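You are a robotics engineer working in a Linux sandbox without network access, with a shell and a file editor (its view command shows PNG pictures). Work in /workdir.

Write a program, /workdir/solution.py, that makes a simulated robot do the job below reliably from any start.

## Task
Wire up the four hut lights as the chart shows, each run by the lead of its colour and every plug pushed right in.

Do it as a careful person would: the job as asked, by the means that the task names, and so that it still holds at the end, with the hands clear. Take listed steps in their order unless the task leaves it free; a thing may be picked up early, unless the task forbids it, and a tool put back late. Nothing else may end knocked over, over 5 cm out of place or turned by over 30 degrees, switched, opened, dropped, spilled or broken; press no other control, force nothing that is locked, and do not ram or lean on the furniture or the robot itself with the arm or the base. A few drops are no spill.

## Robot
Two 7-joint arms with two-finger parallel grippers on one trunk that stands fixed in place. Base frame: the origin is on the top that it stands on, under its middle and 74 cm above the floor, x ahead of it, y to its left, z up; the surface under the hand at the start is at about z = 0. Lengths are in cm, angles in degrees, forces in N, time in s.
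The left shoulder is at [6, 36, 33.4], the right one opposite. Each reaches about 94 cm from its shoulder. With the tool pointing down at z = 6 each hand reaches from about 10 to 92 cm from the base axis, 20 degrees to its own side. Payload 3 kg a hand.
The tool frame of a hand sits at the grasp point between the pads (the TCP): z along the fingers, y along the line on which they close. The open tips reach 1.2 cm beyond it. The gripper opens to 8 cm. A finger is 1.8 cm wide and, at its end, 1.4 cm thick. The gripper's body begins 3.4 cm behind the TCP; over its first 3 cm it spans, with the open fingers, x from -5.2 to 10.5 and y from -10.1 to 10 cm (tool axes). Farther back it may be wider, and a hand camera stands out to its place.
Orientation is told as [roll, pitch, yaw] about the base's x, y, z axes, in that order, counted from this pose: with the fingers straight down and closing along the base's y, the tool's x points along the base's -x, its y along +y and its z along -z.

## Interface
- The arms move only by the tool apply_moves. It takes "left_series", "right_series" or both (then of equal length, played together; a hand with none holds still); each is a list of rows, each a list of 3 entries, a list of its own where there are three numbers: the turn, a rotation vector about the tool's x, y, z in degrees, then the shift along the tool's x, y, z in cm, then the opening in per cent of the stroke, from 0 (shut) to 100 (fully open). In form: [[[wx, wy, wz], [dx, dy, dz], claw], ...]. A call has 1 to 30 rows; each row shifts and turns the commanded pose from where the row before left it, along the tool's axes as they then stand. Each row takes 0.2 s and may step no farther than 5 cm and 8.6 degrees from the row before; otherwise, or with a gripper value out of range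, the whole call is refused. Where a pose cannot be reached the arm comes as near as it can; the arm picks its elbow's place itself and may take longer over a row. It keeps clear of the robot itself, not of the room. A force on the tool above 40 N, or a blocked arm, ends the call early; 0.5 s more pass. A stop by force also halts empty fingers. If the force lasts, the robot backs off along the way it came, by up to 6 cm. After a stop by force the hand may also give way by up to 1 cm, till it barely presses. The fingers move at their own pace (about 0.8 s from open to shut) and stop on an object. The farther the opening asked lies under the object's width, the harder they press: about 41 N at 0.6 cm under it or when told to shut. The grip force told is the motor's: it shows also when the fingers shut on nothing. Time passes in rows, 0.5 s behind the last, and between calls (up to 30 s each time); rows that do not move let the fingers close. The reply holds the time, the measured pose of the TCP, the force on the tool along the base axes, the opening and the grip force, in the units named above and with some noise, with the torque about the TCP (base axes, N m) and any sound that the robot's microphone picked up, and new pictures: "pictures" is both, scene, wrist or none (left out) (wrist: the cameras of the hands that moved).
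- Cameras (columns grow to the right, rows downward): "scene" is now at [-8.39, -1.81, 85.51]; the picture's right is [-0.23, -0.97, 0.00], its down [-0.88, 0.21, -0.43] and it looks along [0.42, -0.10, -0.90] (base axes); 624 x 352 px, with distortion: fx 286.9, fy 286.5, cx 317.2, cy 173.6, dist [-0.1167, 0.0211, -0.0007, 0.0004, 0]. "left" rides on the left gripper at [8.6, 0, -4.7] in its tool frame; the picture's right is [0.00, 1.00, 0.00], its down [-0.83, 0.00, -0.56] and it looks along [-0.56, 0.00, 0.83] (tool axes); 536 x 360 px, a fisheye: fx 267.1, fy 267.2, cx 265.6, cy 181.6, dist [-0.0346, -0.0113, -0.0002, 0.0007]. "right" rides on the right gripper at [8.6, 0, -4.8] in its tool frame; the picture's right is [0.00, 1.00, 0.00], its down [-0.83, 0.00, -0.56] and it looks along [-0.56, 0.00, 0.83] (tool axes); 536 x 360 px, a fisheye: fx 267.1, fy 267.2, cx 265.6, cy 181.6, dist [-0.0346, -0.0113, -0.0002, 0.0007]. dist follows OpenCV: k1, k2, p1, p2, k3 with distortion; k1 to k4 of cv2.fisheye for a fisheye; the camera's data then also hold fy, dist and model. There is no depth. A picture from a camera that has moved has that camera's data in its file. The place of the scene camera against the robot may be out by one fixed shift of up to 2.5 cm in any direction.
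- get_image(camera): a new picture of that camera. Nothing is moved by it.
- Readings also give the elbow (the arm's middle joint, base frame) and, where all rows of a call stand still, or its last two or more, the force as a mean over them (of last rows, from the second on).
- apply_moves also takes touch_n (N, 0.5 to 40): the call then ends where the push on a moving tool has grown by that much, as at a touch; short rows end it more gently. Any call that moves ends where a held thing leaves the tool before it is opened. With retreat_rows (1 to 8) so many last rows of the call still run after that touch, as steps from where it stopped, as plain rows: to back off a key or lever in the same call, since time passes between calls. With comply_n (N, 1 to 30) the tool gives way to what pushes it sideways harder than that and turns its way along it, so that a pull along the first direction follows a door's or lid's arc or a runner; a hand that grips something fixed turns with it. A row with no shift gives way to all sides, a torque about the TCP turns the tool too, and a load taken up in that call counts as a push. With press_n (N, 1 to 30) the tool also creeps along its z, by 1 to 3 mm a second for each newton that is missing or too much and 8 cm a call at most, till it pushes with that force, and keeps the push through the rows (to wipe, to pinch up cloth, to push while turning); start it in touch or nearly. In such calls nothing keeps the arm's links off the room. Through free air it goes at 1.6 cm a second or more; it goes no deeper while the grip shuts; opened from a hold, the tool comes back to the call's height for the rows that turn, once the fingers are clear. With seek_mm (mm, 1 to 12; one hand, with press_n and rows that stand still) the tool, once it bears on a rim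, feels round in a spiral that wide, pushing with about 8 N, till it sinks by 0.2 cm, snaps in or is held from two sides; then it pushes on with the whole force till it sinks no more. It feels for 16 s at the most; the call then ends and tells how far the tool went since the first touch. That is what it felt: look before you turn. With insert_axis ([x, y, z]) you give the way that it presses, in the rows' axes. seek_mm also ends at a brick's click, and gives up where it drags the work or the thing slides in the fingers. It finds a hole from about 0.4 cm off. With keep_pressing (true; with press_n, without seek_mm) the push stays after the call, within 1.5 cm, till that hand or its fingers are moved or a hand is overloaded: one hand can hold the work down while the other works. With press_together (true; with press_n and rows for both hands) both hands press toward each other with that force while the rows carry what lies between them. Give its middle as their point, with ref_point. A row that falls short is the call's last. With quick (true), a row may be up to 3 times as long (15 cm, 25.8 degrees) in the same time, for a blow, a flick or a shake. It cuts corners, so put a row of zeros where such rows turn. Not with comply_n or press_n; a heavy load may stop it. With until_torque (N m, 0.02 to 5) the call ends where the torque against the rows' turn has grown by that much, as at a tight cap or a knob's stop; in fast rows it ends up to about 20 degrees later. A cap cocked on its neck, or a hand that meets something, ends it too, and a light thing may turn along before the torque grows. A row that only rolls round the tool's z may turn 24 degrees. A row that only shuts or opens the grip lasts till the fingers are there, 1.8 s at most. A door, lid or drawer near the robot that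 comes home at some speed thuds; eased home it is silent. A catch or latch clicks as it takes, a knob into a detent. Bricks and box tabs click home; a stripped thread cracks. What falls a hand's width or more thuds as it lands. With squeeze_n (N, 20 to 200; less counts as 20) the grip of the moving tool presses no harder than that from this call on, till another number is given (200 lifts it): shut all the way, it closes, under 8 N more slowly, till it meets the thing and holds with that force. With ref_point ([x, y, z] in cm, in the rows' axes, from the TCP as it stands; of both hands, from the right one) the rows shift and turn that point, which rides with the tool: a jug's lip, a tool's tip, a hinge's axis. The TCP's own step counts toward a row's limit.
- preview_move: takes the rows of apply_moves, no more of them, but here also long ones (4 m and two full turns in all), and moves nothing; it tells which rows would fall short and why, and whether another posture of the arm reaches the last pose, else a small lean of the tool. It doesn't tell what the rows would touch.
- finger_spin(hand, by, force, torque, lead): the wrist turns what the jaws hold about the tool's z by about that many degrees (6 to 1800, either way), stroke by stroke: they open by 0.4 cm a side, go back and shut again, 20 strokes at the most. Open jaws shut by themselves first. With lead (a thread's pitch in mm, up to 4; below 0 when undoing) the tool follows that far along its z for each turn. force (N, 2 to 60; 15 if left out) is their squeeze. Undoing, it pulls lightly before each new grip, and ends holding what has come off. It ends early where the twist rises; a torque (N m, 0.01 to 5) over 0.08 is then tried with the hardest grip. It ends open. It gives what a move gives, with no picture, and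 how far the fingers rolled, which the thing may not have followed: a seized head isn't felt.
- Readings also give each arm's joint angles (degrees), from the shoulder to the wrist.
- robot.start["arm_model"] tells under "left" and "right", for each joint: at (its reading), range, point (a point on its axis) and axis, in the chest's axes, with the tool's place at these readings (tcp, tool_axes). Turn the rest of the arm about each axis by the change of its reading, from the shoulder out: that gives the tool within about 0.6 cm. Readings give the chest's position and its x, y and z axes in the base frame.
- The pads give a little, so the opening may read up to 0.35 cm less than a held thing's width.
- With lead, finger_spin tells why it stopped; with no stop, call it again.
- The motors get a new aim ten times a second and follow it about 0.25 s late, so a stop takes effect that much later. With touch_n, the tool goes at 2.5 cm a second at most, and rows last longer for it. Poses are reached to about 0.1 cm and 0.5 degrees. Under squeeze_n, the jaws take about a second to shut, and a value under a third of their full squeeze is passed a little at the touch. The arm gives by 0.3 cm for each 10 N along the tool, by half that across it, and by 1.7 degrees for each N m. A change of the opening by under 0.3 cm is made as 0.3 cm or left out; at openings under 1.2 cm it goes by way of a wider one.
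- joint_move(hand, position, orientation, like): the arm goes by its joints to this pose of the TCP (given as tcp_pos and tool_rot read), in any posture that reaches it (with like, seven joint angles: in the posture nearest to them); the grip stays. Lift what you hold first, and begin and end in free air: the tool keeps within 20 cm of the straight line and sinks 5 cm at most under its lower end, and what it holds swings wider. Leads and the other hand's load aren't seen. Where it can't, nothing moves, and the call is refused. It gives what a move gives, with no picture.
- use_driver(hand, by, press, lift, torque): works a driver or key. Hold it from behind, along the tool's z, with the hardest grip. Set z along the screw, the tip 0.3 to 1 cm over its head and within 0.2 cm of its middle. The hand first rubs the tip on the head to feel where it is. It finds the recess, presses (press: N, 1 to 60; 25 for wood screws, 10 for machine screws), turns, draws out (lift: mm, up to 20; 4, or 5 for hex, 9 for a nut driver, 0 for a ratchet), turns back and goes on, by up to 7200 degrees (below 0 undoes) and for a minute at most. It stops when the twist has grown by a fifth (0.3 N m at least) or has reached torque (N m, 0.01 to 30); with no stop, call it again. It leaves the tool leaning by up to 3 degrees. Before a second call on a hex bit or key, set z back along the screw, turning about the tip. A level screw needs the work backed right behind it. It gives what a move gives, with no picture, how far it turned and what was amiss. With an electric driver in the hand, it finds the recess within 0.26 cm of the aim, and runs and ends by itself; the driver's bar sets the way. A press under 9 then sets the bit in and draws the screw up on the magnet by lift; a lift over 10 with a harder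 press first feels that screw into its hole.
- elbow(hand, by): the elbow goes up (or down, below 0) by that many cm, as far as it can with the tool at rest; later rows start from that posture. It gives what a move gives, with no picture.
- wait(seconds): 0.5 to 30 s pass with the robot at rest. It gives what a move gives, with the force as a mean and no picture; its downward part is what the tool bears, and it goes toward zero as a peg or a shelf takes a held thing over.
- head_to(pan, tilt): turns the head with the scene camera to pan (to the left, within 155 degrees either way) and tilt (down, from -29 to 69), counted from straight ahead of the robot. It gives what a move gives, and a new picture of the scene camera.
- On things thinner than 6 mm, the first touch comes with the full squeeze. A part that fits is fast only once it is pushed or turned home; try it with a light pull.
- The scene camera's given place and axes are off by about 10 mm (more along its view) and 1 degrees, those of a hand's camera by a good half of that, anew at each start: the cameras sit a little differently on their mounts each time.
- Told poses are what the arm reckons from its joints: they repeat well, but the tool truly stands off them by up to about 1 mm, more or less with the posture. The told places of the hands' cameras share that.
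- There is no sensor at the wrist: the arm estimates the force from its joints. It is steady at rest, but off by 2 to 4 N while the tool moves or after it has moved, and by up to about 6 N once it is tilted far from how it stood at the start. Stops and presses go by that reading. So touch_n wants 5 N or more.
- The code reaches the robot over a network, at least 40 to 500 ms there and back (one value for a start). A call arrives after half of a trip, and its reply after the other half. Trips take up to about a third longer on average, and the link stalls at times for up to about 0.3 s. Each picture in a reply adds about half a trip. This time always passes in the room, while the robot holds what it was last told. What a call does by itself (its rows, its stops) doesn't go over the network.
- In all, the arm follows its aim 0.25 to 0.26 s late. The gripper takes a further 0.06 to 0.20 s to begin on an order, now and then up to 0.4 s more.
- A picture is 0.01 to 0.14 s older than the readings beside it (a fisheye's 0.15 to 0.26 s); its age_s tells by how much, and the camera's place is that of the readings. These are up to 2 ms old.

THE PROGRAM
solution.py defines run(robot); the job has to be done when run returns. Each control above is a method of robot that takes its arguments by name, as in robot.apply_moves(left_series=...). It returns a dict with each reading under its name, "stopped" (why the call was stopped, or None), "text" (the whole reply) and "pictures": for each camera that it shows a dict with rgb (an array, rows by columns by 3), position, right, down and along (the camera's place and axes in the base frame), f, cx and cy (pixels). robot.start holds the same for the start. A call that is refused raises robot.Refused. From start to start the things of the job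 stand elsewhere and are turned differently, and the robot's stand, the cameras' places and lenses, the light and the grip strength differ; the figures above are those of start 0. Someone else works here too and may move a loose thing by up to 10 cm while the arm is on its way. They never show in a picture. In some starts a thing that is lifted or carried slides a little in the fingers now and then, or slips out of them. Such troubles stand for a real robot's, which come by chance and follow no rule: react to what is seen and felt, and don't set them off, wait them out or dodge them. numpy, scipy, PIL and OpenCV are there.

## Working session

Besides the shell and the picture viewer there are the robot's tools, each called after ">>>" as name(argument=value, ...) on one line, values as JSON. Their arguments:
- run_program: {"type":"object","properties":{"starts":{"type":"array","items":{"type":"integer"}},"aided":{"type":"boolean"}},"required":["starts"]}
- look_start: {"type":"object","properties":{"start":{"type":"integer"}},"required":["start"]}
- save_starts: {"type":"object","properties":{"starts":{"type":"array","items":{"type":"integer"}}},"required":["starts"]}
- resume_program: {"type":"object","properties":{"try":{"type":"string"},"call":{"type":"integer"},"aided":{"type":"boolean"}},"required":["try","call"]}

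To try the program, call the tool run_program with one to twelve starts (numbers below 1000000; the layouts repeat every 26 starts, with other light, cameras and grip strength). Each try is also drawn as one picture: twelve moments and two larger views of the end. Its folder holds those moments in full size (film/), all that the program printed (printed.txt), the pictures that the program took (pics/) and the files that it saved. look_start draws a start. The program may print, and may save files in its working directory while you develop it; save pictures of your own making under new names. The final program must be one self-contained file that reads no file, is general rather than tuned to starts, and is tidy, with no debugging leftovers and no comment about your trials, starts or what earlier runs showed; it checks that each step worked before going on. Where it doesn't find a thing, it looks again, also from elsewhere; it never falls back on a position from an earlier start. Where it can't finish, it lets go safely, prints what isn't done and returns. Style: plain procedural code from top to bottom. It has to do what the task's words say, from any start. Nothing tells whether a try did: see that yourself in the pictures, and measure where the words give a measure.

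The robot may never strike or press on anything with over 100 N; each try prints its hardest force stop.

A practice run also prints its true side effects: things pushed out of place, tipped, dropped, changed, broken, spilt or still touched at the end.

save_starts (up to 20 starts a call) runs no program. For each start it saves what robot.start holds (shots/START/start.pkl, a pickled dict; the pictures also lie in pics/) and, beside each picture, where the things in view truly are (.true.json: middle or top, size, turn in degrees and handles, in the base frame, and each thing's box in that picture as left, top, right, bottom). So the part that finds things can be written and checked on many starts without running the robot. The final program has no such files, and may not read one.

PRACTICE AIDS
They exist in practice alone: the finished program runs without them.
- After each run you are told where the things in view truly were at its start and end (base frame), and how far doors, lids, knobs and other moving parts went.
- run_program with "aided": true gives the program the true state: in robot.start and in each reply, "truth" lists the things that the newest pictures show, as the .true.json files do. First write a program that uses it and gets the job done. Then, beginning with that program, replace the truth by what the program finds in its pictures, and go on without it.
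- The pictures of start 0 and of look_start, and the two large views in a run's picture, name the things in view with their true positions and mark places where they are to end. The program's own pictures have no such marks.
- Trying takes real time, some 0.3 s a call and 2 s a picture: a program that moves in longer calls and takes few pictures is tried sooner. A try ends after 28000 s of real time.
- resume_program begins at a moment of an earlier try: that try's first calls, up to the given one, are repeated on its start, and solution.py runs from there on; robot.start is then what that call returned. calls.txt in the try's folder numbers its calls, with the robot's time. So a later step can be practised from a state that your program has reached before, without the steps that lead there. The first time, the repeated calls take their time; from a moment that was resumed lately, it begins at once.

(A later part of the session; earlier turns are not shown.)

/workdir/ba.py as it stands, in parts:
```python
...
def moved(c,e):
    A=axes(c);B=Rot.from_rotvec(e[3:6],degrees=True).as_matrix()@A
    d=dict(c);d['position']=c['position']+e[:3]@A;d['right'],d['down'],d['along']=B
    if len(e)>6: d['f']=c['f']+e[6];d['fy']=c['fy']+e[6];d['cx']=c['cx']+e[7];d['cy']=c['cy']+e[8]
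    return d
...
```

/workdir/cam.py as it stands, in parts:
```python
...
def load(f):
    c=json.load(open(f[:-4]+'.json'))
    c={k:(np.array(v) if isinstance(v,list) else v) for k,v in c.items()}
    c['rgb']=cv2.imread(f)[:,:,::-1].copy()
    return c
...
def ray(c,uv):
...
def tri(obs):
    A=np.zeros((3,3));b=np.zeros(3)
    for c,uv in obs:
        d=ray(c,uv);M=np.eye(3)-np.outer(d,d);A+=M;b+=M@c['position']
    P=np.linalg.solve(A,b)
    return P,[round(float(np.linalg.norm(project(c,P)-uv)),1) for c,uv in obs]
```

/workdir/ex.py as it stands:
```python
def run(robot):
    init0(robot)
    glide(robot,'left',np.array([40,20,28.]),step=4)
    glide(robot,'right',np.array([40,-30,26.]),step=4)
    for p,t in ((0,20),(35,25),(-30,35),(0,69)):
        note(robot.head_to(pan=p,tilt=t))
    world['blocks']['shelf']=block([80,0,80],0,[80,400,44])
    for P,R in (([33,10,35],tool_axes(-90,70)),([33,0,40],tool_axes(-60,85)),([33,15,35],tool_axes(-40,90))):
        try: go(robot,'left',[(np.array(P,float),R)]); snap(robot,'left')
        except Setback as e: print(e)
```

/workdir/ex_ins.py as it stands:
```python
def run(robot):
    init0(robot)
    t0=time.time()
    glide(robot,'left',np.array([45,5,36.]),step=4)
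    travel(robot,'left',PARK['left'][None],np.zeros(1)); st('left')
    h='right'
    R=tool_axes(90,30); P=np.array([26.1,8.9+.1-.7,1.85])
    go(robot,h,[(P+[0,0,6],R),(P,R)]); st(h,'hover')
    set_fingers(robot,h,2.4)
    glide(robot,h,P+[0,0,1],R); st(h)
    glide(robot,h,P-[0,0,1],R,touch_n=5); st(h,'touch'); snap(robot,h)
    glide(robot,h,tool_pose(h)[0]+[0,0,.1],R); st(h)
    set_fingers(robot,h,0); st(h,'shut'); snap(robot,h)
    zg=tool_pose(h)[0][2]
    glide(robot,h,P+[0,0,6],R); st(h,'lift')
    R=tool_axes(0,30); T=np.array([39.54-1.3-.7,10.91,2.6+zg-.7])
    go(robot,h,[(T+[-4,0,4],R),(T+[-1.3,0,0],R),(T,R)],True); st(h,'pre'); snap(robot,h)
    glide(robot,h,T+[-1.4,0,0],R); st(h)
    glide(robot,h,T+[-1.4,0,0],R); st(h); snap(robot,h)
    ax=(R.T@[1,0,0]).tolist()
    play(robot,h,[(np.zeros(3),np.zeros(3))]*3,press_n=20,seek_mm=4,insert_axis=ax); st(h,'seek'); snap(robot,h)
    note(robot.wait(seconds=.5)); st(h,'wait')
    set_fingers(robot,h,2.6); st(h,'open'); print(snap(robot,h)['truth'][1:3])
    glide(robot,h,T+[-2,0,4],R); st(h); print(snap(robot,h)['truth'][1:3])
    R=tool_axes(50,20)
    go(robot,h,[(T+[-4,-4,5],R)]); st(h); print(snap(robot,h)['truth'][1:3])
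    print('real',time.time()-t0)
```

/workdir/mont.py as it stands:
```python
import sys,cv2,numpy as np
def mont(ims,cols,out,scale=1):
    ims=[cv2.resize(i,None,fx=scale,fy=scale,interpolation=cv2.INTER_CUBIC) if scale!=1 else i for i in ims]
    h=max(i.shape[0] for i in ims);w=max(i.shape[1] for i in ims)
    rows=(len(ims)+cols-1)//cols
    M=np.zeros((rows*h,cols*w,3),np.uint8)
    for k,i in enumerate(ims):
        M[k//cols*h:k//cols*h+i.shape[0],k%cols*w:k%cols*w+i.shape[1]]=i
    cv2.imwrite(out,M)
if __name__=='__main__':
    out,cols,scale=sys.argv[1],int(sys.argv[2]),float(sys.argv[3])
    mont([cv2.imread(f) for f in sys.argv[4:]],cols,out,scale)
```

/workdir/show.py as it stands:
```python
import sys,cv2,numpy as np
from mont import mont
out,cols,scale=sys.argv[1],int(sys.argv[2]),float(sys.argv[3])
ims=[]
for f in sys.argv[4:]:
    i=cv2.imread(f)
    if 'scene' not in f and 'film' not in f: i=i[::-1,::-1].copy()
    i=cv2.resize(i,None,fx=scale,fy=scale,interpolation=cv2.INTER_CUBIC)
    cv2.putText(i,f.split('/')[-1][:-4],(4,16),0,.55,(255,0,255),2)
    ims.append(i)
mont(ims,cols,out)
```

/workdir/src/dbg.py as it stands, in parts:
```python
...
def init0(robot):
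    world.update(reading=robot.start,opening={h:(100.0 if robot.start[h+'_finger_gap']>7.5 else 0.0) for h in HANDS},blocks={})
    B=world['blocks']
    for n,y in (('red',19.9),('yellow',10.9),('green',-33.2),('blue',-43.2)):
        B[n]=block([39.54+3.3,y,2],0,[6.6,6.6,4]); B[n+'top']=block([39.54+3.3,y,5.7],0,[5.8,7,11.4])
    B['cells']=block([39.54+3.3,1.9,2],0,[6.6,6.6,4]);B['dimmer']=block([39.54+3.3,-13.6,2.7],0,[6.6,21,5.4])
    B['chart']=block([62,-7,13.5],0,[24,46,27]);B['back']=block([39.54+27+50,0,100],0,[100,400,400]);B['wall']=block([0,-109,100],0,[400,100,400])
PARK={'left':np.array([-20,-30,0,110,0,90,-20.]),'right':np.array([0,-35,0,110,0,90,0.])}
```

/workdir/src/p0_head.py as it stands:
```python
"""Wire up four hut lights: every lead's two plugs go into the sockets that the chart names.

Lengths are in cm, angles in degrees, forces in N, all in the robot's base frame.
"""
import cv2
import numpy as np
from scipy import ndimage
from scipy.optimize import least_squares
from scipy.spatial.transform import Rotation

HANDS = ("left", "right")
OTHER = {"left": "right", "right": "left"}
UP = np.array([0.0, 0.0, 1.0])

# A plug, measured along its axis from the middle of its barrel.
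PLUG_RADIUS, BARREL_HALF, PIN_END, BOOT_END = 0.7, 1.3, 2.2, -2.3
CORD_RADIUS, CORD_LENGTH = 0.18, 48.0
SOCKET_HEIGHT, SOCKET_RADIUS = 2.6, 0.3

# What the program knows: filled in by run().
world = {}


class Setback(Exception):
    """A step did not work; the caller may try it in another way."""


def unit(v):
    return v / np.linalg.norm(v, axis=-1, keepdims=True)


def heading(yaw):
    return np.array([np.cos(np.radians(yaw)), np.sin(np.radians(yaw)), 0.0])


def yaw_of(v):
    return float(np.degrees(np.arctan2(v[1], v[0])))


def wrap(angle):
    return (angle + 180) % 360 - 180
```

View /workdir/v/a.png

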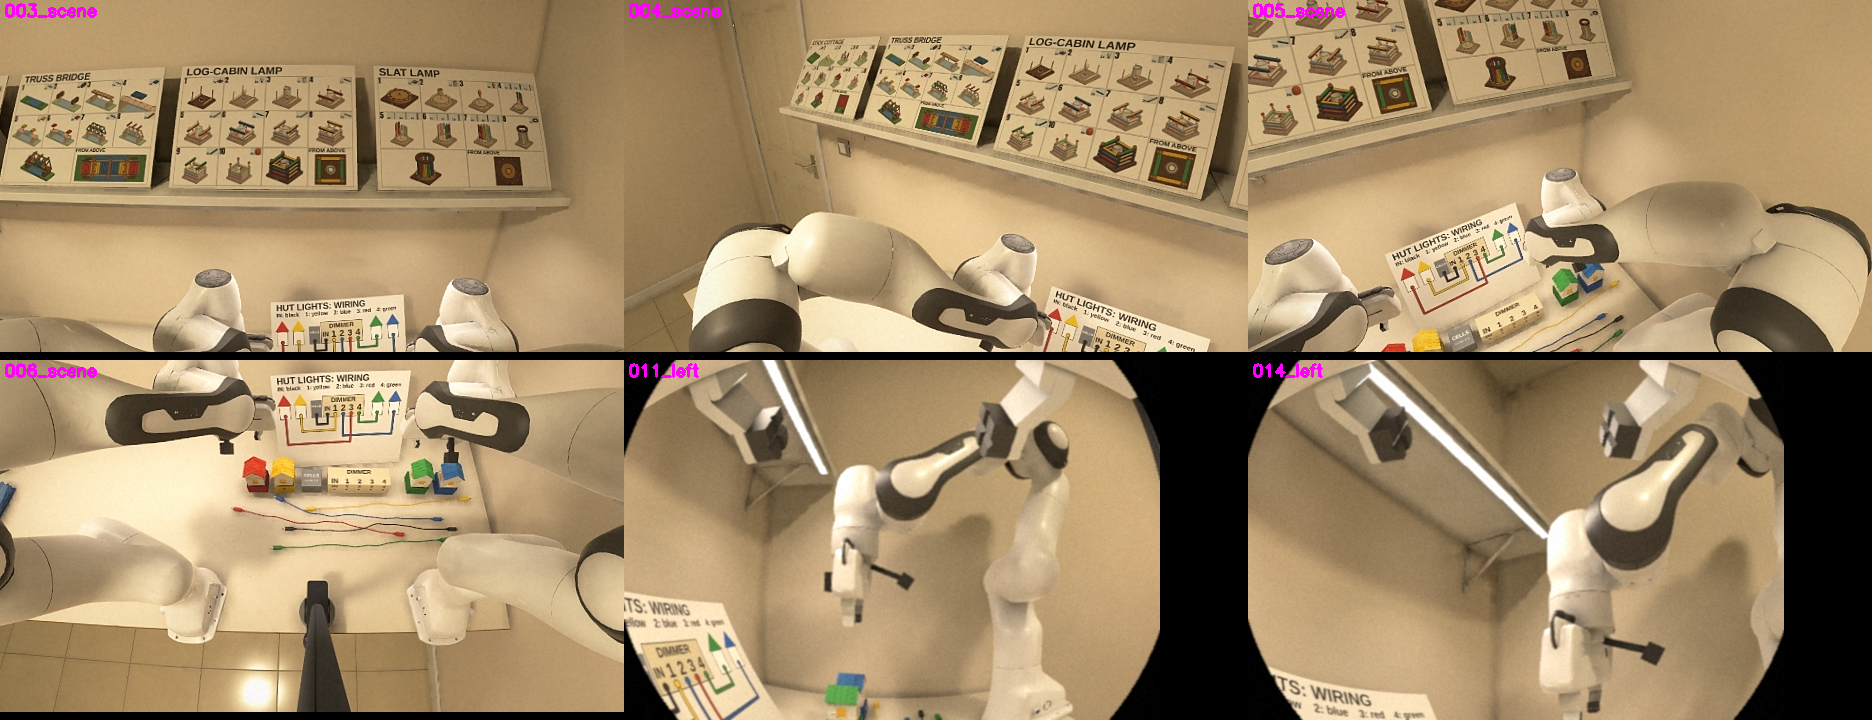

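```bash
cd /workdir; python3 -c "
from ba import *
P='runs/010_start0/pics/'
c=load(P+'003_scene.png');d=ray(c,np.array([570,205]));print(c['position'],[c['position']+d*(y-c['position'][1])/d[1] for y in (-59,-55)])
e=np.load('e0_left.npy')
a=moved(load(P+'011_left.png'),e);b=moved(load(P+'014_left.png'),e)
print(tri([(c,np.array([570,207])),(a,np.array([535-(840-624),359-(477-360)]))]))
print(tri([(a,np.array([535-(826-624),359-(472-360)])),(b,np.array([535-(1548-1248),359-(540-360)]))]))
"
sed -i "s/B\['back'\]=block(\[39.54+27+50,0,100\]/B['shelf']=block([39.54+5+50,0,108],0,[100,400,100]);B['back']=block([39.54+32+50,0,100]/; s/^PARK=.*/PARK={'left':np.array([-30,-30,0,120,0,90,-20.]),'right':np.array([0,-45,0,125,0,90,0.])}/" src/dbg.py
cp ex_ins.py ex.py; sed -i 's/np.array(\[45,5,36.\])/np.array([42,10,33.])/' ex.py
cat src/p0_head.py src/p1_kin.py src/p2_move.py src/dbg.py ex.py > solution.py
```

```text
[-2.92  0.02 94.08] [array([ 51.891, -59.   ,  66.195]), array([ 48.176, -55.   ,  68.085])]
(array([ 49.51 , -56.194,  67.223]), [1.7, 1.1])
(array([ 54.113, -53.892,  67.485]), [2.4, 2.7])
```

>>> run_program(starts=[0], aided=true)

```text
start 0: the program ran to its end; ended at 45 s after 31 calls; force stops 0; side effects: none; picture: runs/011_start0/film.png
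truly, at the start (base frame, cm): black lead middle [26.6, -17.6, 0.3]; black plug middle [26.1, 8.9, 0.7], turned 180.0 degrees; black plug middle [26.4, -44.0, 0.7], turned -1.0 degrees; yellow lead middle [35.3, -24.1, 0.3]; yellow plug middle [33.1, 2.4, 0.7], turned 3.0 degrees; yellow plug middle [37.6, -50.7, 0.7], turned -173.0 degrees; blue lead middle [31.3, -12.9, 0.3]; blue plug middle [36.8, 12.6, 0.7], turned 157.0 degrees; blue plug middle [29.9, -39.5, 0.7], turned -21.0 degrees; red lead middle [28.5, 0.0, 0.3]; red plug middle [32.7, 26.2, 0.7], turned -26.0 degrees; red plug middle [24.4, -26.2, 0.7], turned 178.0 degrees; green lead middle [21.1, -14.3, 0.3]; green plug middle [19.6, 12.3, 0.7], turned -2.0 degrees; green plug middle [22.6, -40.8, 0.7], turned -171.0 degrees; wiring chart middle [60.2, -7.2, 13.3], turned -85.0 degrees
truly, at the end (base frame, cm): black lead middle [27.6, -9.4, 0.7]; black plug middle [38.1, 11.0, 2.6], turned 88.0 degrees; black plug middle [26.4, -35.6, 0.7], turned 2.0 degrees; yellow lead middle [35.3, -24.1, 0.3]; yellow plug middle [33.1, 2.4, 0.7], turned 3.0 degrees; blue lead middle [31.3, -12.9, 0.3]; blue plug middle [36.8, 12.6, 0.7], turned 157.0 degrees; blue plug middle [29.9, -39.5, 0.7], turned -21.0 degrees; red lead middle [28.3, 0.0, 0.3]; red plug middle [32.8, 26.0, 0.7], turned -15.0 degrees; red plug middle [24.5, -26.2, 0.7], turned 173.0 degrees; green lead middle [21.1, -14.3, 0.3]; green plug middle [19.6, 12.3, 0.7], turned -2.0 degrees; green plug middle [22.6, -40.8, 0.7], turned -171.0 degrees; wiring chart middle [60.2, -7.2, 13.3], turned -85.0 degrees
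26.09, 8.28, 7.83] [-0.2, -29.9, 90.4] F [0.7, 1.4, -0.4] None M [0.22, -0.14, -0.08] gap 1.22 J [47.4, 21.6, 22.9, 134.1, 121.3, 3.7, -144.1] []
pre t 32.2 right [33.59, 10.87, 7.72] [-0.1, -29.8, 0.4] F [0.1, 2.9, 0.1] None M [0.04, -0.19, -0.34] gap 1.22 J [98.3, 29.3, -36.5, 132.5, -43.4, 15.1, 108.3] []
 t 33.7 right [36.12, 10.91, 3.68] [0.2, -30.2, -0.4] F [1.8, 0.1, 1.0] None M [0.4, 0.07, -0.03] gap 1.22 J [100.1, 40.0, -39.8, 129.7, -31.4, 7.6, 101.2] []
 t 34.5 right [36.12, 10.9, 3.77] [0.1, -30.2, -0.4] F [1.6, -0.5, 0.1] None M [0.47, -0.03, -0.2] gap 1.22 J [100.2, 39.8, -39.8, 129.8, -31.5, 7.7, 101.1] []
seek t 38.9 right [37.49, 11.0, 3.8] [-0.4, -30.4, 0.3] F [-4.7, 3.0, -2.4] [-9.04, 1.62, 0.42] M [0.26, -0.37, -0.23] gap 1.22 J [98.2, 40.4, -39.3, 128.4, -31.4, 7.8, 99.4] ['the right tool went since the first touch: [0.67, 0.01, 0.02]', 'heard: snap', 'stopped in row 3 (right hand): it sank and bears again, or is held from two sides; the commanded pose is now the measured one']
wait t 40.3 right [37.48, 11.01, 3.8] [-0.4, -30.6, 0.3] F [-3.0, 2.1, -0.2] [-3.21, 2.14, -0.27] M [0.23, -0.46, -0.25] gap 1.22 J [98.4, 40.5, -39.4, 128.4, -31.4, 7.8, 99.5] []
open t 41.3 right [37.49, 11.0, 3.79] [-0.4, -30.6, 0.3] F [-3.0, 2.2, -0.2] [-3.06, 2.14, -0.16] M [0.22, -0.45, -0.26] gap 2.61 J [98.4, 40.5, -39.4, 128.4, -31.4, 7.8, 99.5] []
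[{'name': 'black plug', 'centre': [38.1, 11.0, 2.6], 'size': [1.4, 1.4, 4.6], 'yaw': 88.0, 'tilt': 90, 'foot_top_z': [1.8, 3.4]}, {'name': 'black plug', 'centre': [26.4, -35.6, 0.7], 'size': [1.4, 1.4, 4.6], 'yaw': 2.0, 'tilt': 90, 'foot_top_z': [-0.2, 1.6]}]
 t 42.7 right [35.52, 10.97, 7.68] [-0.2, -30.1, 0.3] F [0.4, 1.7, -1.5] None M [0.21, -0.13, -0.38] gap 2.61 J [102.6, 33.0, -41.8, 132.1, -32.4, 12.0, 98.8] []
[{'name': 'black plug', 'centre': [38.1, 11.0, 2.6], 'size': [1.4, 1.4, 4.6], 'yaw': 88.0, 'tilt': 90, 'foot_top_z': [1.8, 3.4]}, {'name': 'black plug', 'centre': [26.4, -35.6, 0.7], 'size': [1.4, 1.4, 4.6], 'yaw': 2.0, 'tilt': 90, 'foot_top_z': [-0.2, 1.6]}]
 t 45.0 right [33.58, 6.91, 8.73] [0.1, -20.0, 50.2] F [-0.4, 1.3, -0.5] None M [0.13, -0.19, -0.31] gap 2.61 J [58.4, 20.1, -8.4, 142.7, -45.8, -3.8, 47.0] []
[{'name': 'black plug', 'centre': [38.1, 11.0, 2.6], 'size': [1.4, 1.4, 4.6], 'yaw': 88.0, 'tilt': 90, 'foot_top_z': [1.8, 3.4]}, {'name': 'black plug', 'centre': [26.4, -35.6, 0.7], 'size': [1.4, 1.4, 4.6], 'yaw': 2.0, 'tilt': 90, 'foot_top_z': [-0.2, 1.6]}]
real 46.591944456100464
```

```bash
cd /workdir; head -8 runs/011_start0/printed.txt | cut -c1-330; cat runs/011_start0/calls.txt | tr '\n' ';'; P=runs/011_start0/pics; python3 show.py v/a.png 3 1.1 $(ls $P/*.png | grep -v 000_ | tail -6)
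```

```text
 t 7.5 left [39.37, 55.3, 52.42] [0.1, 0.1, 10.2] F [-0.1, 0.6, 0.2] None M [-0.1, -0.19, -0.03] gap 8.0 J [-31.1, -29.9, 0.8, 119.9, 0.3, 90.1, -20.2] []
hover t 16.4 right [26.11, 8.24, 7.89] [0.1, -30.0, 89.8] F [-0.1, 1.5, -0.8] None M [0.35, -0.18, 0.02] gap 8.0 J [44.2, 22.2, 25.9, 133.5, 123.2, 2.6, -146.5] []
 t 19.1 right [26.14, 8.33, 2.84] [0.2, -30.0, 90.0] F [-0.4, 0.3, 2.1] None M [0.26, -0.19, -0.29] gap 2.38 J [53.8, 29.2, 14.2, 129.6, 133.5, 7.7, -157.7] []
touch t 20.5 right [26.17, 8.28, 1.77] [-0.6, -29.8, 90.2] F [2.7, 0.1, 3.5] None M [0.25, -0.05, -0.14] gap 2.4 J [56.6, 30.6, 11.3, 128.7, 136.2, 8.7, -160.1] ["stopped in row 1 (right hand): the force on the tool changed by as much as was asked; the commanded pose now lies on the row's line, as far along as the tool got"]
 t 21.5 right [26.11, 8.28, 1.82] [0.3, -30.0, 89.7] F [1.4, 0.6, 2.7] None M [0.47, -0.05, -0.09] gap 2.38 J [55.3, 30.5, 12.5, 129.0, 134.6, 8.8, -158.7] []
shut t 22.6 right [26.11, 8.28, 1.83] [0.4, -30.0, 89.7] F [1.8, 0.1, 2.2] [1.82, 0.08, 2.36] M [0.48, -0.01, -0.12] gap 1.22 J [55.2, 30.5, 12.6, 129.0, 134.5, 8.8, -158.6] []
lift t 24.2 right [26.09, 8.28, 7.83] [-0.2, -29.9, 90.4] F [0.7, 1.4, -0.4] None M [0.22, -0.14, -0.08] gap 1.22 J [47.4, 21.6, 22.9, 134.1, 121.3, 3.7, -144.1] []
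pre t 32.2 right [33.59, 10.87, 7.72] [-0.1, -29.8, 0.4] F [0.1, 2.9, 0.1] None M [0.04, -0.19, -0.34] gap 1.22 J [98.3, 29.3, -36.5, 132.5, -43.4, 15.1, 108.3] []
1 1.8 s apply_moves;2 3.4 s joint_move;3 4.8 s joint_move;4 6.5 s joint_move;5 7.5 s joint_move;6 13.6 s joint_move;7 14.8 s joint_move;8 16.4 s joint_move;9 17.8 s apply_moves;10 19.1 s apply_moves;11 20.5 s apply_moves;12 20.6 s get_image;13 21.5 s apply_moves;14 22.6 s apply_moves;15 22.7 s get_image;16 24.2 s apply_moves;17 28.0 s joint_move;18 32.2 s joint_move;19 32.4 s get_image;20 33.7 s apply_moves;21 34.5 s apply_moves;22 34.6 s get_image;23 38.9 s apply_moves;24 39.1 s get_image;25 40.3 s wait;26 41.3 s apply_moves;27 41.4 s get_image;28 42.7 s apply_moves;29 42.8 s get_image;30 45.0 s joint_move;31 45.1 s get_image;
```

View /workdir/v/a.png

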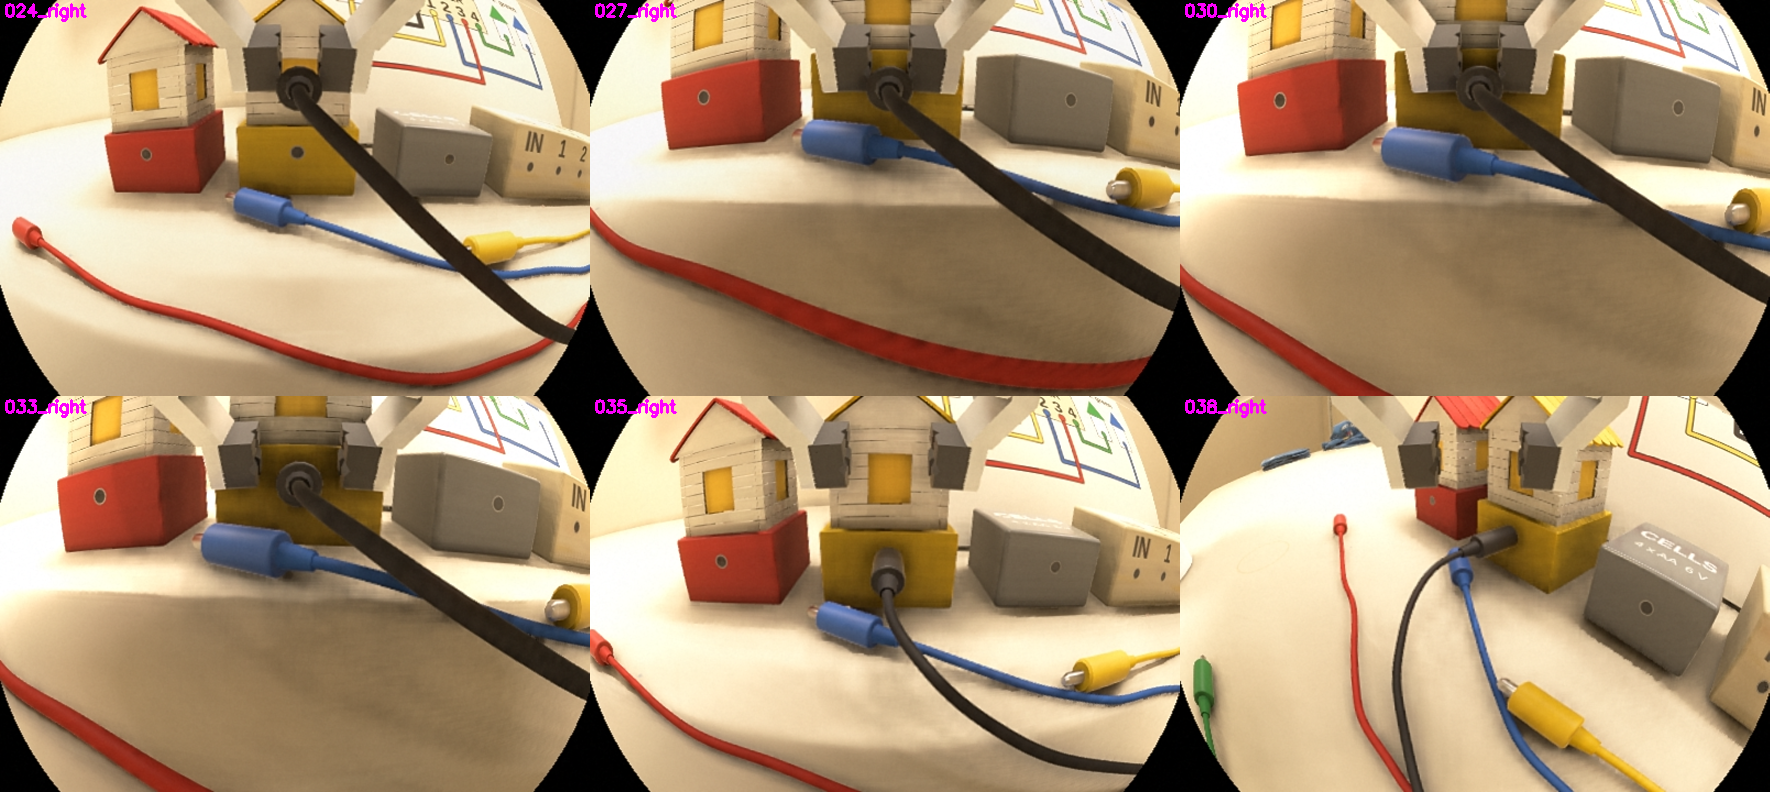

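```bash
cd /workdir && ls && ls src runs && cat src/p0_head.py src/p1_kin.py
```

```text
ba.py
cam.py
e0_left.npy
e0_right.npy
ex.py
ex_ins.py
ik.py
kin.py
lib0.py
mont.py
pics
runs
shots
show.py
solution.py
src
start0
t1.py
v
runs:
003_start0
004_start0
005_start0
006_start0
007_start0
008_start0
009_start0
010_start0
011_start0

src:
dbg.py
p0_head.py
p1_kin.py
p2_move.py
"""Wire up four hut lights: every lead's two plugs go into the sockets that the chart names.

Lengths are in cm, angles in degrees, forces in N, all in the robot's base frame.
"""
import cv2
import numpy as np
from scipy import ndimage
from scipy.optimize import least_squares
from scipy.spatial.transform import Rotation

HANDS = ("left", "right")
OTHER = {"left": "right", "right": "left"}
UP = np.array([0.0, 0.0, 1.0])

# A plug, measured along its axis from the middle of its barrel.
PLUG_RADIUS, BARREL_HALF, PIN_END, BOOT_END = 0.7, 1.3, 2.2, -2.3
CORD_RADIUS, CORD_LENGTH = 0.18, 48.0
SOCKET_HEIGHT, SOCKET_RADIUS = 2.6, 0.3

# What the program knows: filled in by run().
world = {}


class Setback(Exception):
    """A step did not work; the caller may try it in another way."""


def unit(v):
    return v / np.linalg.norm(v, axis=-1, keepdims=True)


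def heading(yaw):
    return np.array([np.cos(np.radians(yaw)), np.sin(np.radians(yaw)), 0.0])


def yaw_of(v):
    return float(np.degrees(np.arctan2(v[1], v[0])))


def wrap(angle):
    return (angle + 180) % 360 - 180


# ---------------------------------------------------------------- arm geometry

TOOL_DOWN = np.diag([-1.0, 1.0, -1.0])
SHOULDER = {"left": np.array([6.0, 36.0, 33.4]), "right": np.array([6.0, -36.0, 33.4])}
JOINT_SIGN = {"left": np.array([-1.0, 1, -1, 1, -1, 1, -1]), "right": np.ones(7)}
JOINT_MIN = np.array([-164.0, -99, -164, 6, -164, -33, -209])
JOINT_MAX = np.array([164.0, 99, 164, 174, 164, 179, 119])
UPPER_ARM, FOREARM, WRIST = np.array([[8.25, 0, 31.6], [-8.25, 0, 38.4], [-8.8, 0, 20.7]])

# Balls that wrap the arm: link, x, y, z in that link's frame, radius.
ARM_BALLS = np.array([
    (0, 0, 0, -33, 8.0), (0, 0, 0, -25, 7.0), (0, 0, 0, -16, 6.3), (0, 0, 0, -8, 6.5), (1, 0, -6, 0, 6.5),
    (1, 0, 6, 0, 6.5), (2, 0, 0, 8, 6.3), (2, 0, 0, 15, 6.3), (2, 0, 0, 22, 6.3), (2, 4, 3, 27, 6.3),
    (3, 0, -5.5, 0, 6.3), (3, 0, 5.5, 0, 6.3), (3, -4, -3, 4, 6.3), (4, 0, 0, -31, 6.2), (4, 0, 0, -26, 6.2),
    (4, 0, 0, -21, 6.2), (4, 0, 6, -17, 4.5), (4, 0, 8, -12, 3.8), (4, 0, 8, -7, 4.0), (4, 0, 8, 0, 5.2),
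    (4, 0, 3, 0, 5.2), (5, 0, -1, 0, 5.3), (5, -8.8, 0, -4, 4.8), (5, -8.8, 0, 0, 4.8), (5, -8.8, 0, 6, 4.5),
    (6, 0, 5.5, -13, 3.3), (6, 0, -5.5, -13, 3.3)])
ARM_LINKS = ARM_BALLS[:, 0].astype(int)
FIXED_BALLS, WRIST_BALLS = 6, 18

# Balls that wrap the gripper's body, the block on its front and the camera at its back.
HAND_BALLS = np.array(
    [(x, y, -4.4, 1.0) for x in (-1.2, 1.2) for y in np.linspace(-9.1, 9.1, 13)]
    + [(0, y, z, 2.3) for y in np.linspace(-8, 8, 5) for z in (-6, -9)]
    + [(-4.9, y, z, 0.3) for y in (-1.4, 0, 1.4) for z in (-4.4, -5.8, -7.3)]
    + [(-3.6, 0, -5.8, 1.6), (8.8, 0, -6.0, 1.8), (5, 0, -7.5, 1.0)])


def hand_balls(gap):
    """The gripper's balls with its fingers open by gap."""
    finger = [(x, y, z, 0.3) for x in (-0.6, 0.6) for y in (0.3, 1.1) for z in (0.85, -0.6)] + [(0, 1.7, -2.5, 1.1)]
    both = [(x, side * (y + gap / 2), z, r) for side in (-1, 1) for x, y, z, r in finger]
    return np.vstack([HAND_BALLS, both])


def tool_axes(yaw, tilt=0.0, roll=0.0):
    """Fingers down, the camera behind them as seen along yaw, the hand leaning back by tilt."""
    return Rotation.from_euler("ZXY", [yaw, roll, -tilt], degrees=True).as_matrix() @ TOOL_DOWN


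def turn_about(axis, angles):
    """Rotation matrices about y (axis 1) or z (axis 2); angles in radians."""
    i, j = (axis + 1) % 3, (axis + 2) % 3
    m = np.zeros((len(angles), 3, 3))
    m[:, axis, axis] = 1
    m[:, i, i] = m[:, j, j] = np.cos(angles)
    m[:, j, i] = np.sin(angles)
    m[:, i, j] = -m[:, j, i]
    return m


def link_frames(hand, postures):
    """Axes and origins of the seven links for each posture; the last link is the tool."""
    angles = np.radians(np.atleast_2d(postures) * JOINT_SIGN[hand])
    axes = [turn_about(2, angles[:, 0])]
    for i in range(1, 7):
        axes.append(axes[-1] @ turn_about(1 if i % 2 else 2, angles[:, i]))
    shoulder = np.tile(SHOULDER[hand], (len(angles), 1))
    elbow = shoulder + axes[2] @ UPPER_ARM
    wrist = elbow + axes[3] @ FOREARM
    origins = [shoulder, shoulder, shoulder, elbow, wrist, wrist, wrist + axes[5] @ WRIST]
    return np.stack(axes, 1), np.stack(origins, 1)


def postures_for(hand, position, axes, step=3.0):
    """All postures that put the tool at this pose, sampled over the last joint."""
    q7 = np.radians(np.arange(JOINT_MIN[6], JOINT_MAX[6], step)) * JOINT_SIGN[hand][6]
    link6 = axes @ turn_about(2, -q7)
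    reach = position - link6 @ WRIST - SHOULDER[hand]
    upper, fore = np.linalg.norm(UPPER_ARM), np.linalg.norm(FOREARM)
    cos4 = ((reach ** 2).sum(1) - upper ** 2 - fore ** 2) / (2 * upper * fore)
    q4 = np.arccos(np.clip(cos4, -1, 1)) + np.arctan(UPPER_ARM[0] / UPPER_ARM[2]) - np.arctan(FOREARM[0] / FOREARM[2])
    in4, in6 = turn_about(1, -q4) @ UPPER_ARM + FOREARM, np.einsum("nji,nj->ni", link6, reach)
    sin5 = -in6[:, 1] / in4[:, 0]
    keep = np.tile(np.flatnonzero((abs(cos4) < 1) & (abs(sin5) < 1)), 2)
    q7, link6, q4, in4, in6, q5 = q7[keep], link6[keep], q4[keep], in4[keep], in6[keep], np.arcsin(sin5[keep])
    q5[len(keep) // 2:] = np.pi - q5[len(keep) // 2:]
    q6 = np.arctan2(in4[:, 0] * np.cos(q5), in4[:, 2]) - np.arctan2(in6[:, 0], in6[:, 2])
    m = link6 @ turn_about(1, -q6) @ turn_about(2, -q5) @ turn_about(1, -q4)
    q1, q3 = np.arctan2(m[:, 1, 2], m[:, 0, 2]), np.arctan2(m[:, 2, 1], -m[:, 2, 0])
    q2 = np.arccos(np.clip(m[:, 2, 2], -1, 1))
    found = np.vstack([np.stack([q1, q2, q3, q4, q5, q6, q7], 1),
                       np.stack([q1 + np.pi, -q2, q3 + np.pi, q4, q5, q6, q7], 1)])
    found = (np.degrees(found) * JOINT_SIGN[hand] - JOINT_MIN) % 360 + JOINT_MIN
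    return found[(found <= JOINT_MAX).all(1)]


def arm_balls(hand, postures, gap):
    """Middles (posture, ball, xyz) and radii of the balls of the arm and then of its gripper."""
    axes, origins = link_frames(hand, postures)
    gripper = hand_balls(gap)
    arm = origins[:, ARM_LINKS] + np.einsum("nbij,bj->nbi", axes[:, ARM_LINKS], ARM_BALLS[:, 1:4])
    tool = origins[:, 6, None] + gripper[:, :3] @ axes[:, 6].transpose(0, 2, 1)
    return np.concatenate([arm, tool], 1), np.concatenate([ARM_BALLS[:, 4], gripper[:, 3]])


# ---------------------------------------------------------------- room to move

# Balls that wrap the trunk: its foot, the plate on that, and the pole that leans back.
TRUNK_BALLS = np.array([(0, 0, 2, 6.5), (4, 0, 9.5, 4.0), (-5, 0, 9.5, 6.0)]
                       + [(-0.17 * (z - 10), 0, z, 3.5) for z in range(10, 90, 5)])


def block(middle, yaw, size):
    """An upright box as an obstacle."""
    return np.array([*middle, yaw, *np.asarray(size) / 2], float)


def room_distance(points):
    """Distance from each point to the nearest box or wall; below zero inside."""
    boxes = np.array(list(world["blocks"].values()))
    offset = points[..., None, :] - boxes[:, :3]
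    cos, sin = np.cos(np.radians(boxes[:, 3])), np.sin(np.radians(boxes[:, 3]))
    outside = abs(np.stack([offset[..., 0] * cos + offset[..., 1] * sin,
                            offset[..., 1] * cos - offset[..., 0] * sin, offset[..., 2]], -1)) - boxes[:, 4:]
    return (np.linalg.norm(np.maximum(outside, 0), axis=-1) + np.minimum(outside.max(-1), 0)).min(-1)


def ball_distance(middles, radii, others, other_radii):
    """For each posture, the least gap between two sets of balls."""
    square = ((middles ** 2).sum(-1)[..., None] + (others ** 2).sum(-1)[..., None, :]
              - 2 * middles @ np.swapaxes(others, -1, -2))
    return (np.sqrt(np.maximum(square, 0)) - radii[:, None] - other_radii).min((-1, -2))


def hand_room(position, axes, gap):
    """How far the gripper at this pose stays off the boxes, the walls and the robot's fixed parts."""
    balls = hand_balls(gap)
    middles, radii = position + balls[:, :3] @ axes.T, balls[:, 3]
    posts = np.vstack([TRUNK_BALLS] + [np.c_[SHOULDER[h] + ARM_BALLS[:3, 1:4], ARM_BALLS[:3, 4]] for h in HANDS])
    return min((room_distance(middles) - radii).min(), ball_distance(middles, radii, posts[:, :3], posts[:, 3]) - 1.5)


def clearances(hand, postures, gap, other_posture=None):
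    """For each posture the gaps left: gripper to the room and the table, then the arm's with their margins."""
    postures = np.atleast_2d(postures)
    middles, radii = arm_balls(hand, postures, gap)
    other, other_radii = arm_balls(OTHER[hand], joints(OTHER[hand]) if other_posture is None else other_posture, 8.0)
    count = len(ARM_BALLS)
    room = room_distance(middles[:, FIXED_BALLS:]) - radii[FIXED_BALLS:]
    far, far_radii = middles[:, WRIST_BALLS:], radii[WRIST_BALLS:]
    return np.stack([
        room[:, count - FIXED_BALLS:].min(1),
        (middles[:, count:, 2] - radii[count:]).min(1),
        room[:, :count - FIXED_BALLS].min(1) - 2.0,
        ball_distance(middles, radii, TRUNK_BALLS[:, :3], TRUNK_BALLS[:, 3]) - 1.5,
        ball_distance(far, far_radii, middles[:, :FIXED_BALLS + 2], radii[:FIXED_BALLS + 2]) - 1.0,
        ball_distance(middles[:, FIXED_BALLS:], radii[FIXED_BALLS:], other[0], other_radii) - 2.0,
        (np.minimum(postures - JOINT_MIN, JOINT_MAX - postures).min(1) - 1.5) / 2.5], 1)


def good_postures(hand, poses, gap, other_posture=None):
    """Postures at the first pose that also serve the later ones, each with a cost that grows near obstacles."""
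    start = last = postures_for(hand, *poses[0])
    cost = np.zeros(len(start))
    for k, pose in enumerate(poses):
        if k and len(start):
            there = postures_for(hand, *pose)
            if not len(there):
                return start[:0], cost[:0]
            apart = np.linalg.norm(last[:, None] - there, axis=-1)
            keep = apart.min(1) < 25 + 6 * np.linalg.norm(pose[0] - poses[k - 1][0])
            start, cost, last = start[keep], cost[keep], there[apart.argmin(1)[keep]]
        if not len(start):
            break
        gaps = clearances(hand, last, gap, other_posture)[:, 2:]
        keep = gaps.min(1) > 0
        start, cost, last = start[keep], np.maximum(cost, np.exp(-gaps / 2).sum(1))[keep], last[keep]
    return start, cost


def bend_path(hand, guess, line, gap, margins):
    """Move each posture of guess a little, so that it is clear and (with line) has the tool on that line."""
    def misfit(postures, count):
        parts = [np.maximum(np.tile(margins, (count, 1)) - clearances(hand, postures, gap), 0) * 2]
        if line is not None:
            parts.append(link_frames(hand, postures)[1][:, 6] - np.tile(line, (count, 1)))
        return np.hstack(parts).reshape(count, len(guess), -1)

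    path = guess.copy()
    for _ in range(10):
        tries = misfit((path + np.vstack([np.zeros(7), np.eye(7) * 0.2])[:, None]).reshape(-1, 7), 8)
        if abs(tries[0]).max() < 0.2:
            break
        slope = ((tries[1:] - tries[0]) / 0.2).transpose(1, 2, 0)
        normal = slope.transpose(0, 2, 1) @ slope + 0.01 * np.eye(7)
        step = np.linalg.solve(normal, slope.transpose(0, 2, 1) @ tries[0][..., None])[..., 0]
        path = np.clip(path - np.clip(step, -8, 8), JOINT_MIN + 1, JOINT_MAX - 1)
    return path


def plan_path(hand, start, goal, gap, carrying, detour=None):
    """Corner postures of a clear way from start to goal, or None. A carried thing goes in a straight line."""
    corners = np.array([start, goal] if detour is None else [start, detour, goal])
    ends = link_frames(hand, corners[[0, -1]])[1][:, 6]
    along = np.r_[0, np.cumsum(abs(np.diff(corners, axis=0)).max(1) + 1e-6)]
    share = np.linspace(0, 1, int(max(along[-1] / 12, np.linalg.norm(ends[1] - ends[0]) / 4)) + 3)
    path = np.stack([np.interp(share * along[-1], along, corners[:, j]) for j in range(7)], 1)
    line = ends[0] + share[1:-1, None] * (ends[1] - ends[0]) if carrying else None
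    least = np.minimum([1.0, 2.5, 0, 0, 0, 0, -0.5], clearances(hand, corners[[0, -1]], gap).min(0) - 0.3)
    margins = np.tile(least + [1.5, 1.0, 1.5, 1.5, 1.0, 2.0, 1.0], (len(path) - 2, 1))
    path[1:-1] = bend_path(hand, path[1:-1], line, gap, margins)

    def straight(i, j):
        parts = np.linspace(0, 1, int(abs(path[j] - path[i]).max() / 3) + 3)[:, None]
        between = path[i] + parts * (path[j] - path[i])
        tool = link_frames(hand, between)[1][:, 6]
        chord = ends if carrying else tool[[0, -1]]
        way = chord[1] - chord[0]
        stray = tool - chord[0] - np.clip((tool - chord[0]) @ way / (way @ way + 1e-6), 0, 1)[:, None] * way
        return (np.linalg.norm(stray, axis=1).max() < (2.5 if carrying else 12)
                and tool[:, 2].min() > min(tool[0, 2], tool[-1, 2]) - 3
                and (clearances(hand, between, gap) > least).all())

    route, i = [], 0
    while i < len(path) - 1:
        if not straight(i, i + 1):
            return None
        j = i + 1
        while j < len(path) - 1 and straight(i, j + 1):
            j += 1
        route.append(path[j])
        i = j
    return route


def plan_travel(hand, start, goals, costs, gap, carrying):
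    """A route to one of the goal postures, the cheapest and nearest first; None if there is none."""
    order = np.argsort(costs + np.linalg.norm(goals - start, axis=1) / 250)
    picks = []
    for i in order:
        if len(picks) < 5 and all(abs(goals[i] - goals[j]).max() > 25 for j in picks):
            picks.append(i)
    chance = np.random.default_rng(0)
    for spread in (0, 0.3, 0.6, 0.6, 1.0, 1.0):
        for i in picks:
            detour = None
            if spread:
                detour = (start + goals[i]) / 2 + spread * chance.normal(0, 1, 7) * [30, 20, 30, 15, 50, 40, 50]
                detour = np.clip(detour + spread * np.array([0, -20, 0, -20, 0, 30, 0]), JOINT_MIN + 8, JOINT_MAX - 8)
            route = plan_path(hand, start, goals[i], gap, carrying, detour)
            if route:
                return route
    return None
```

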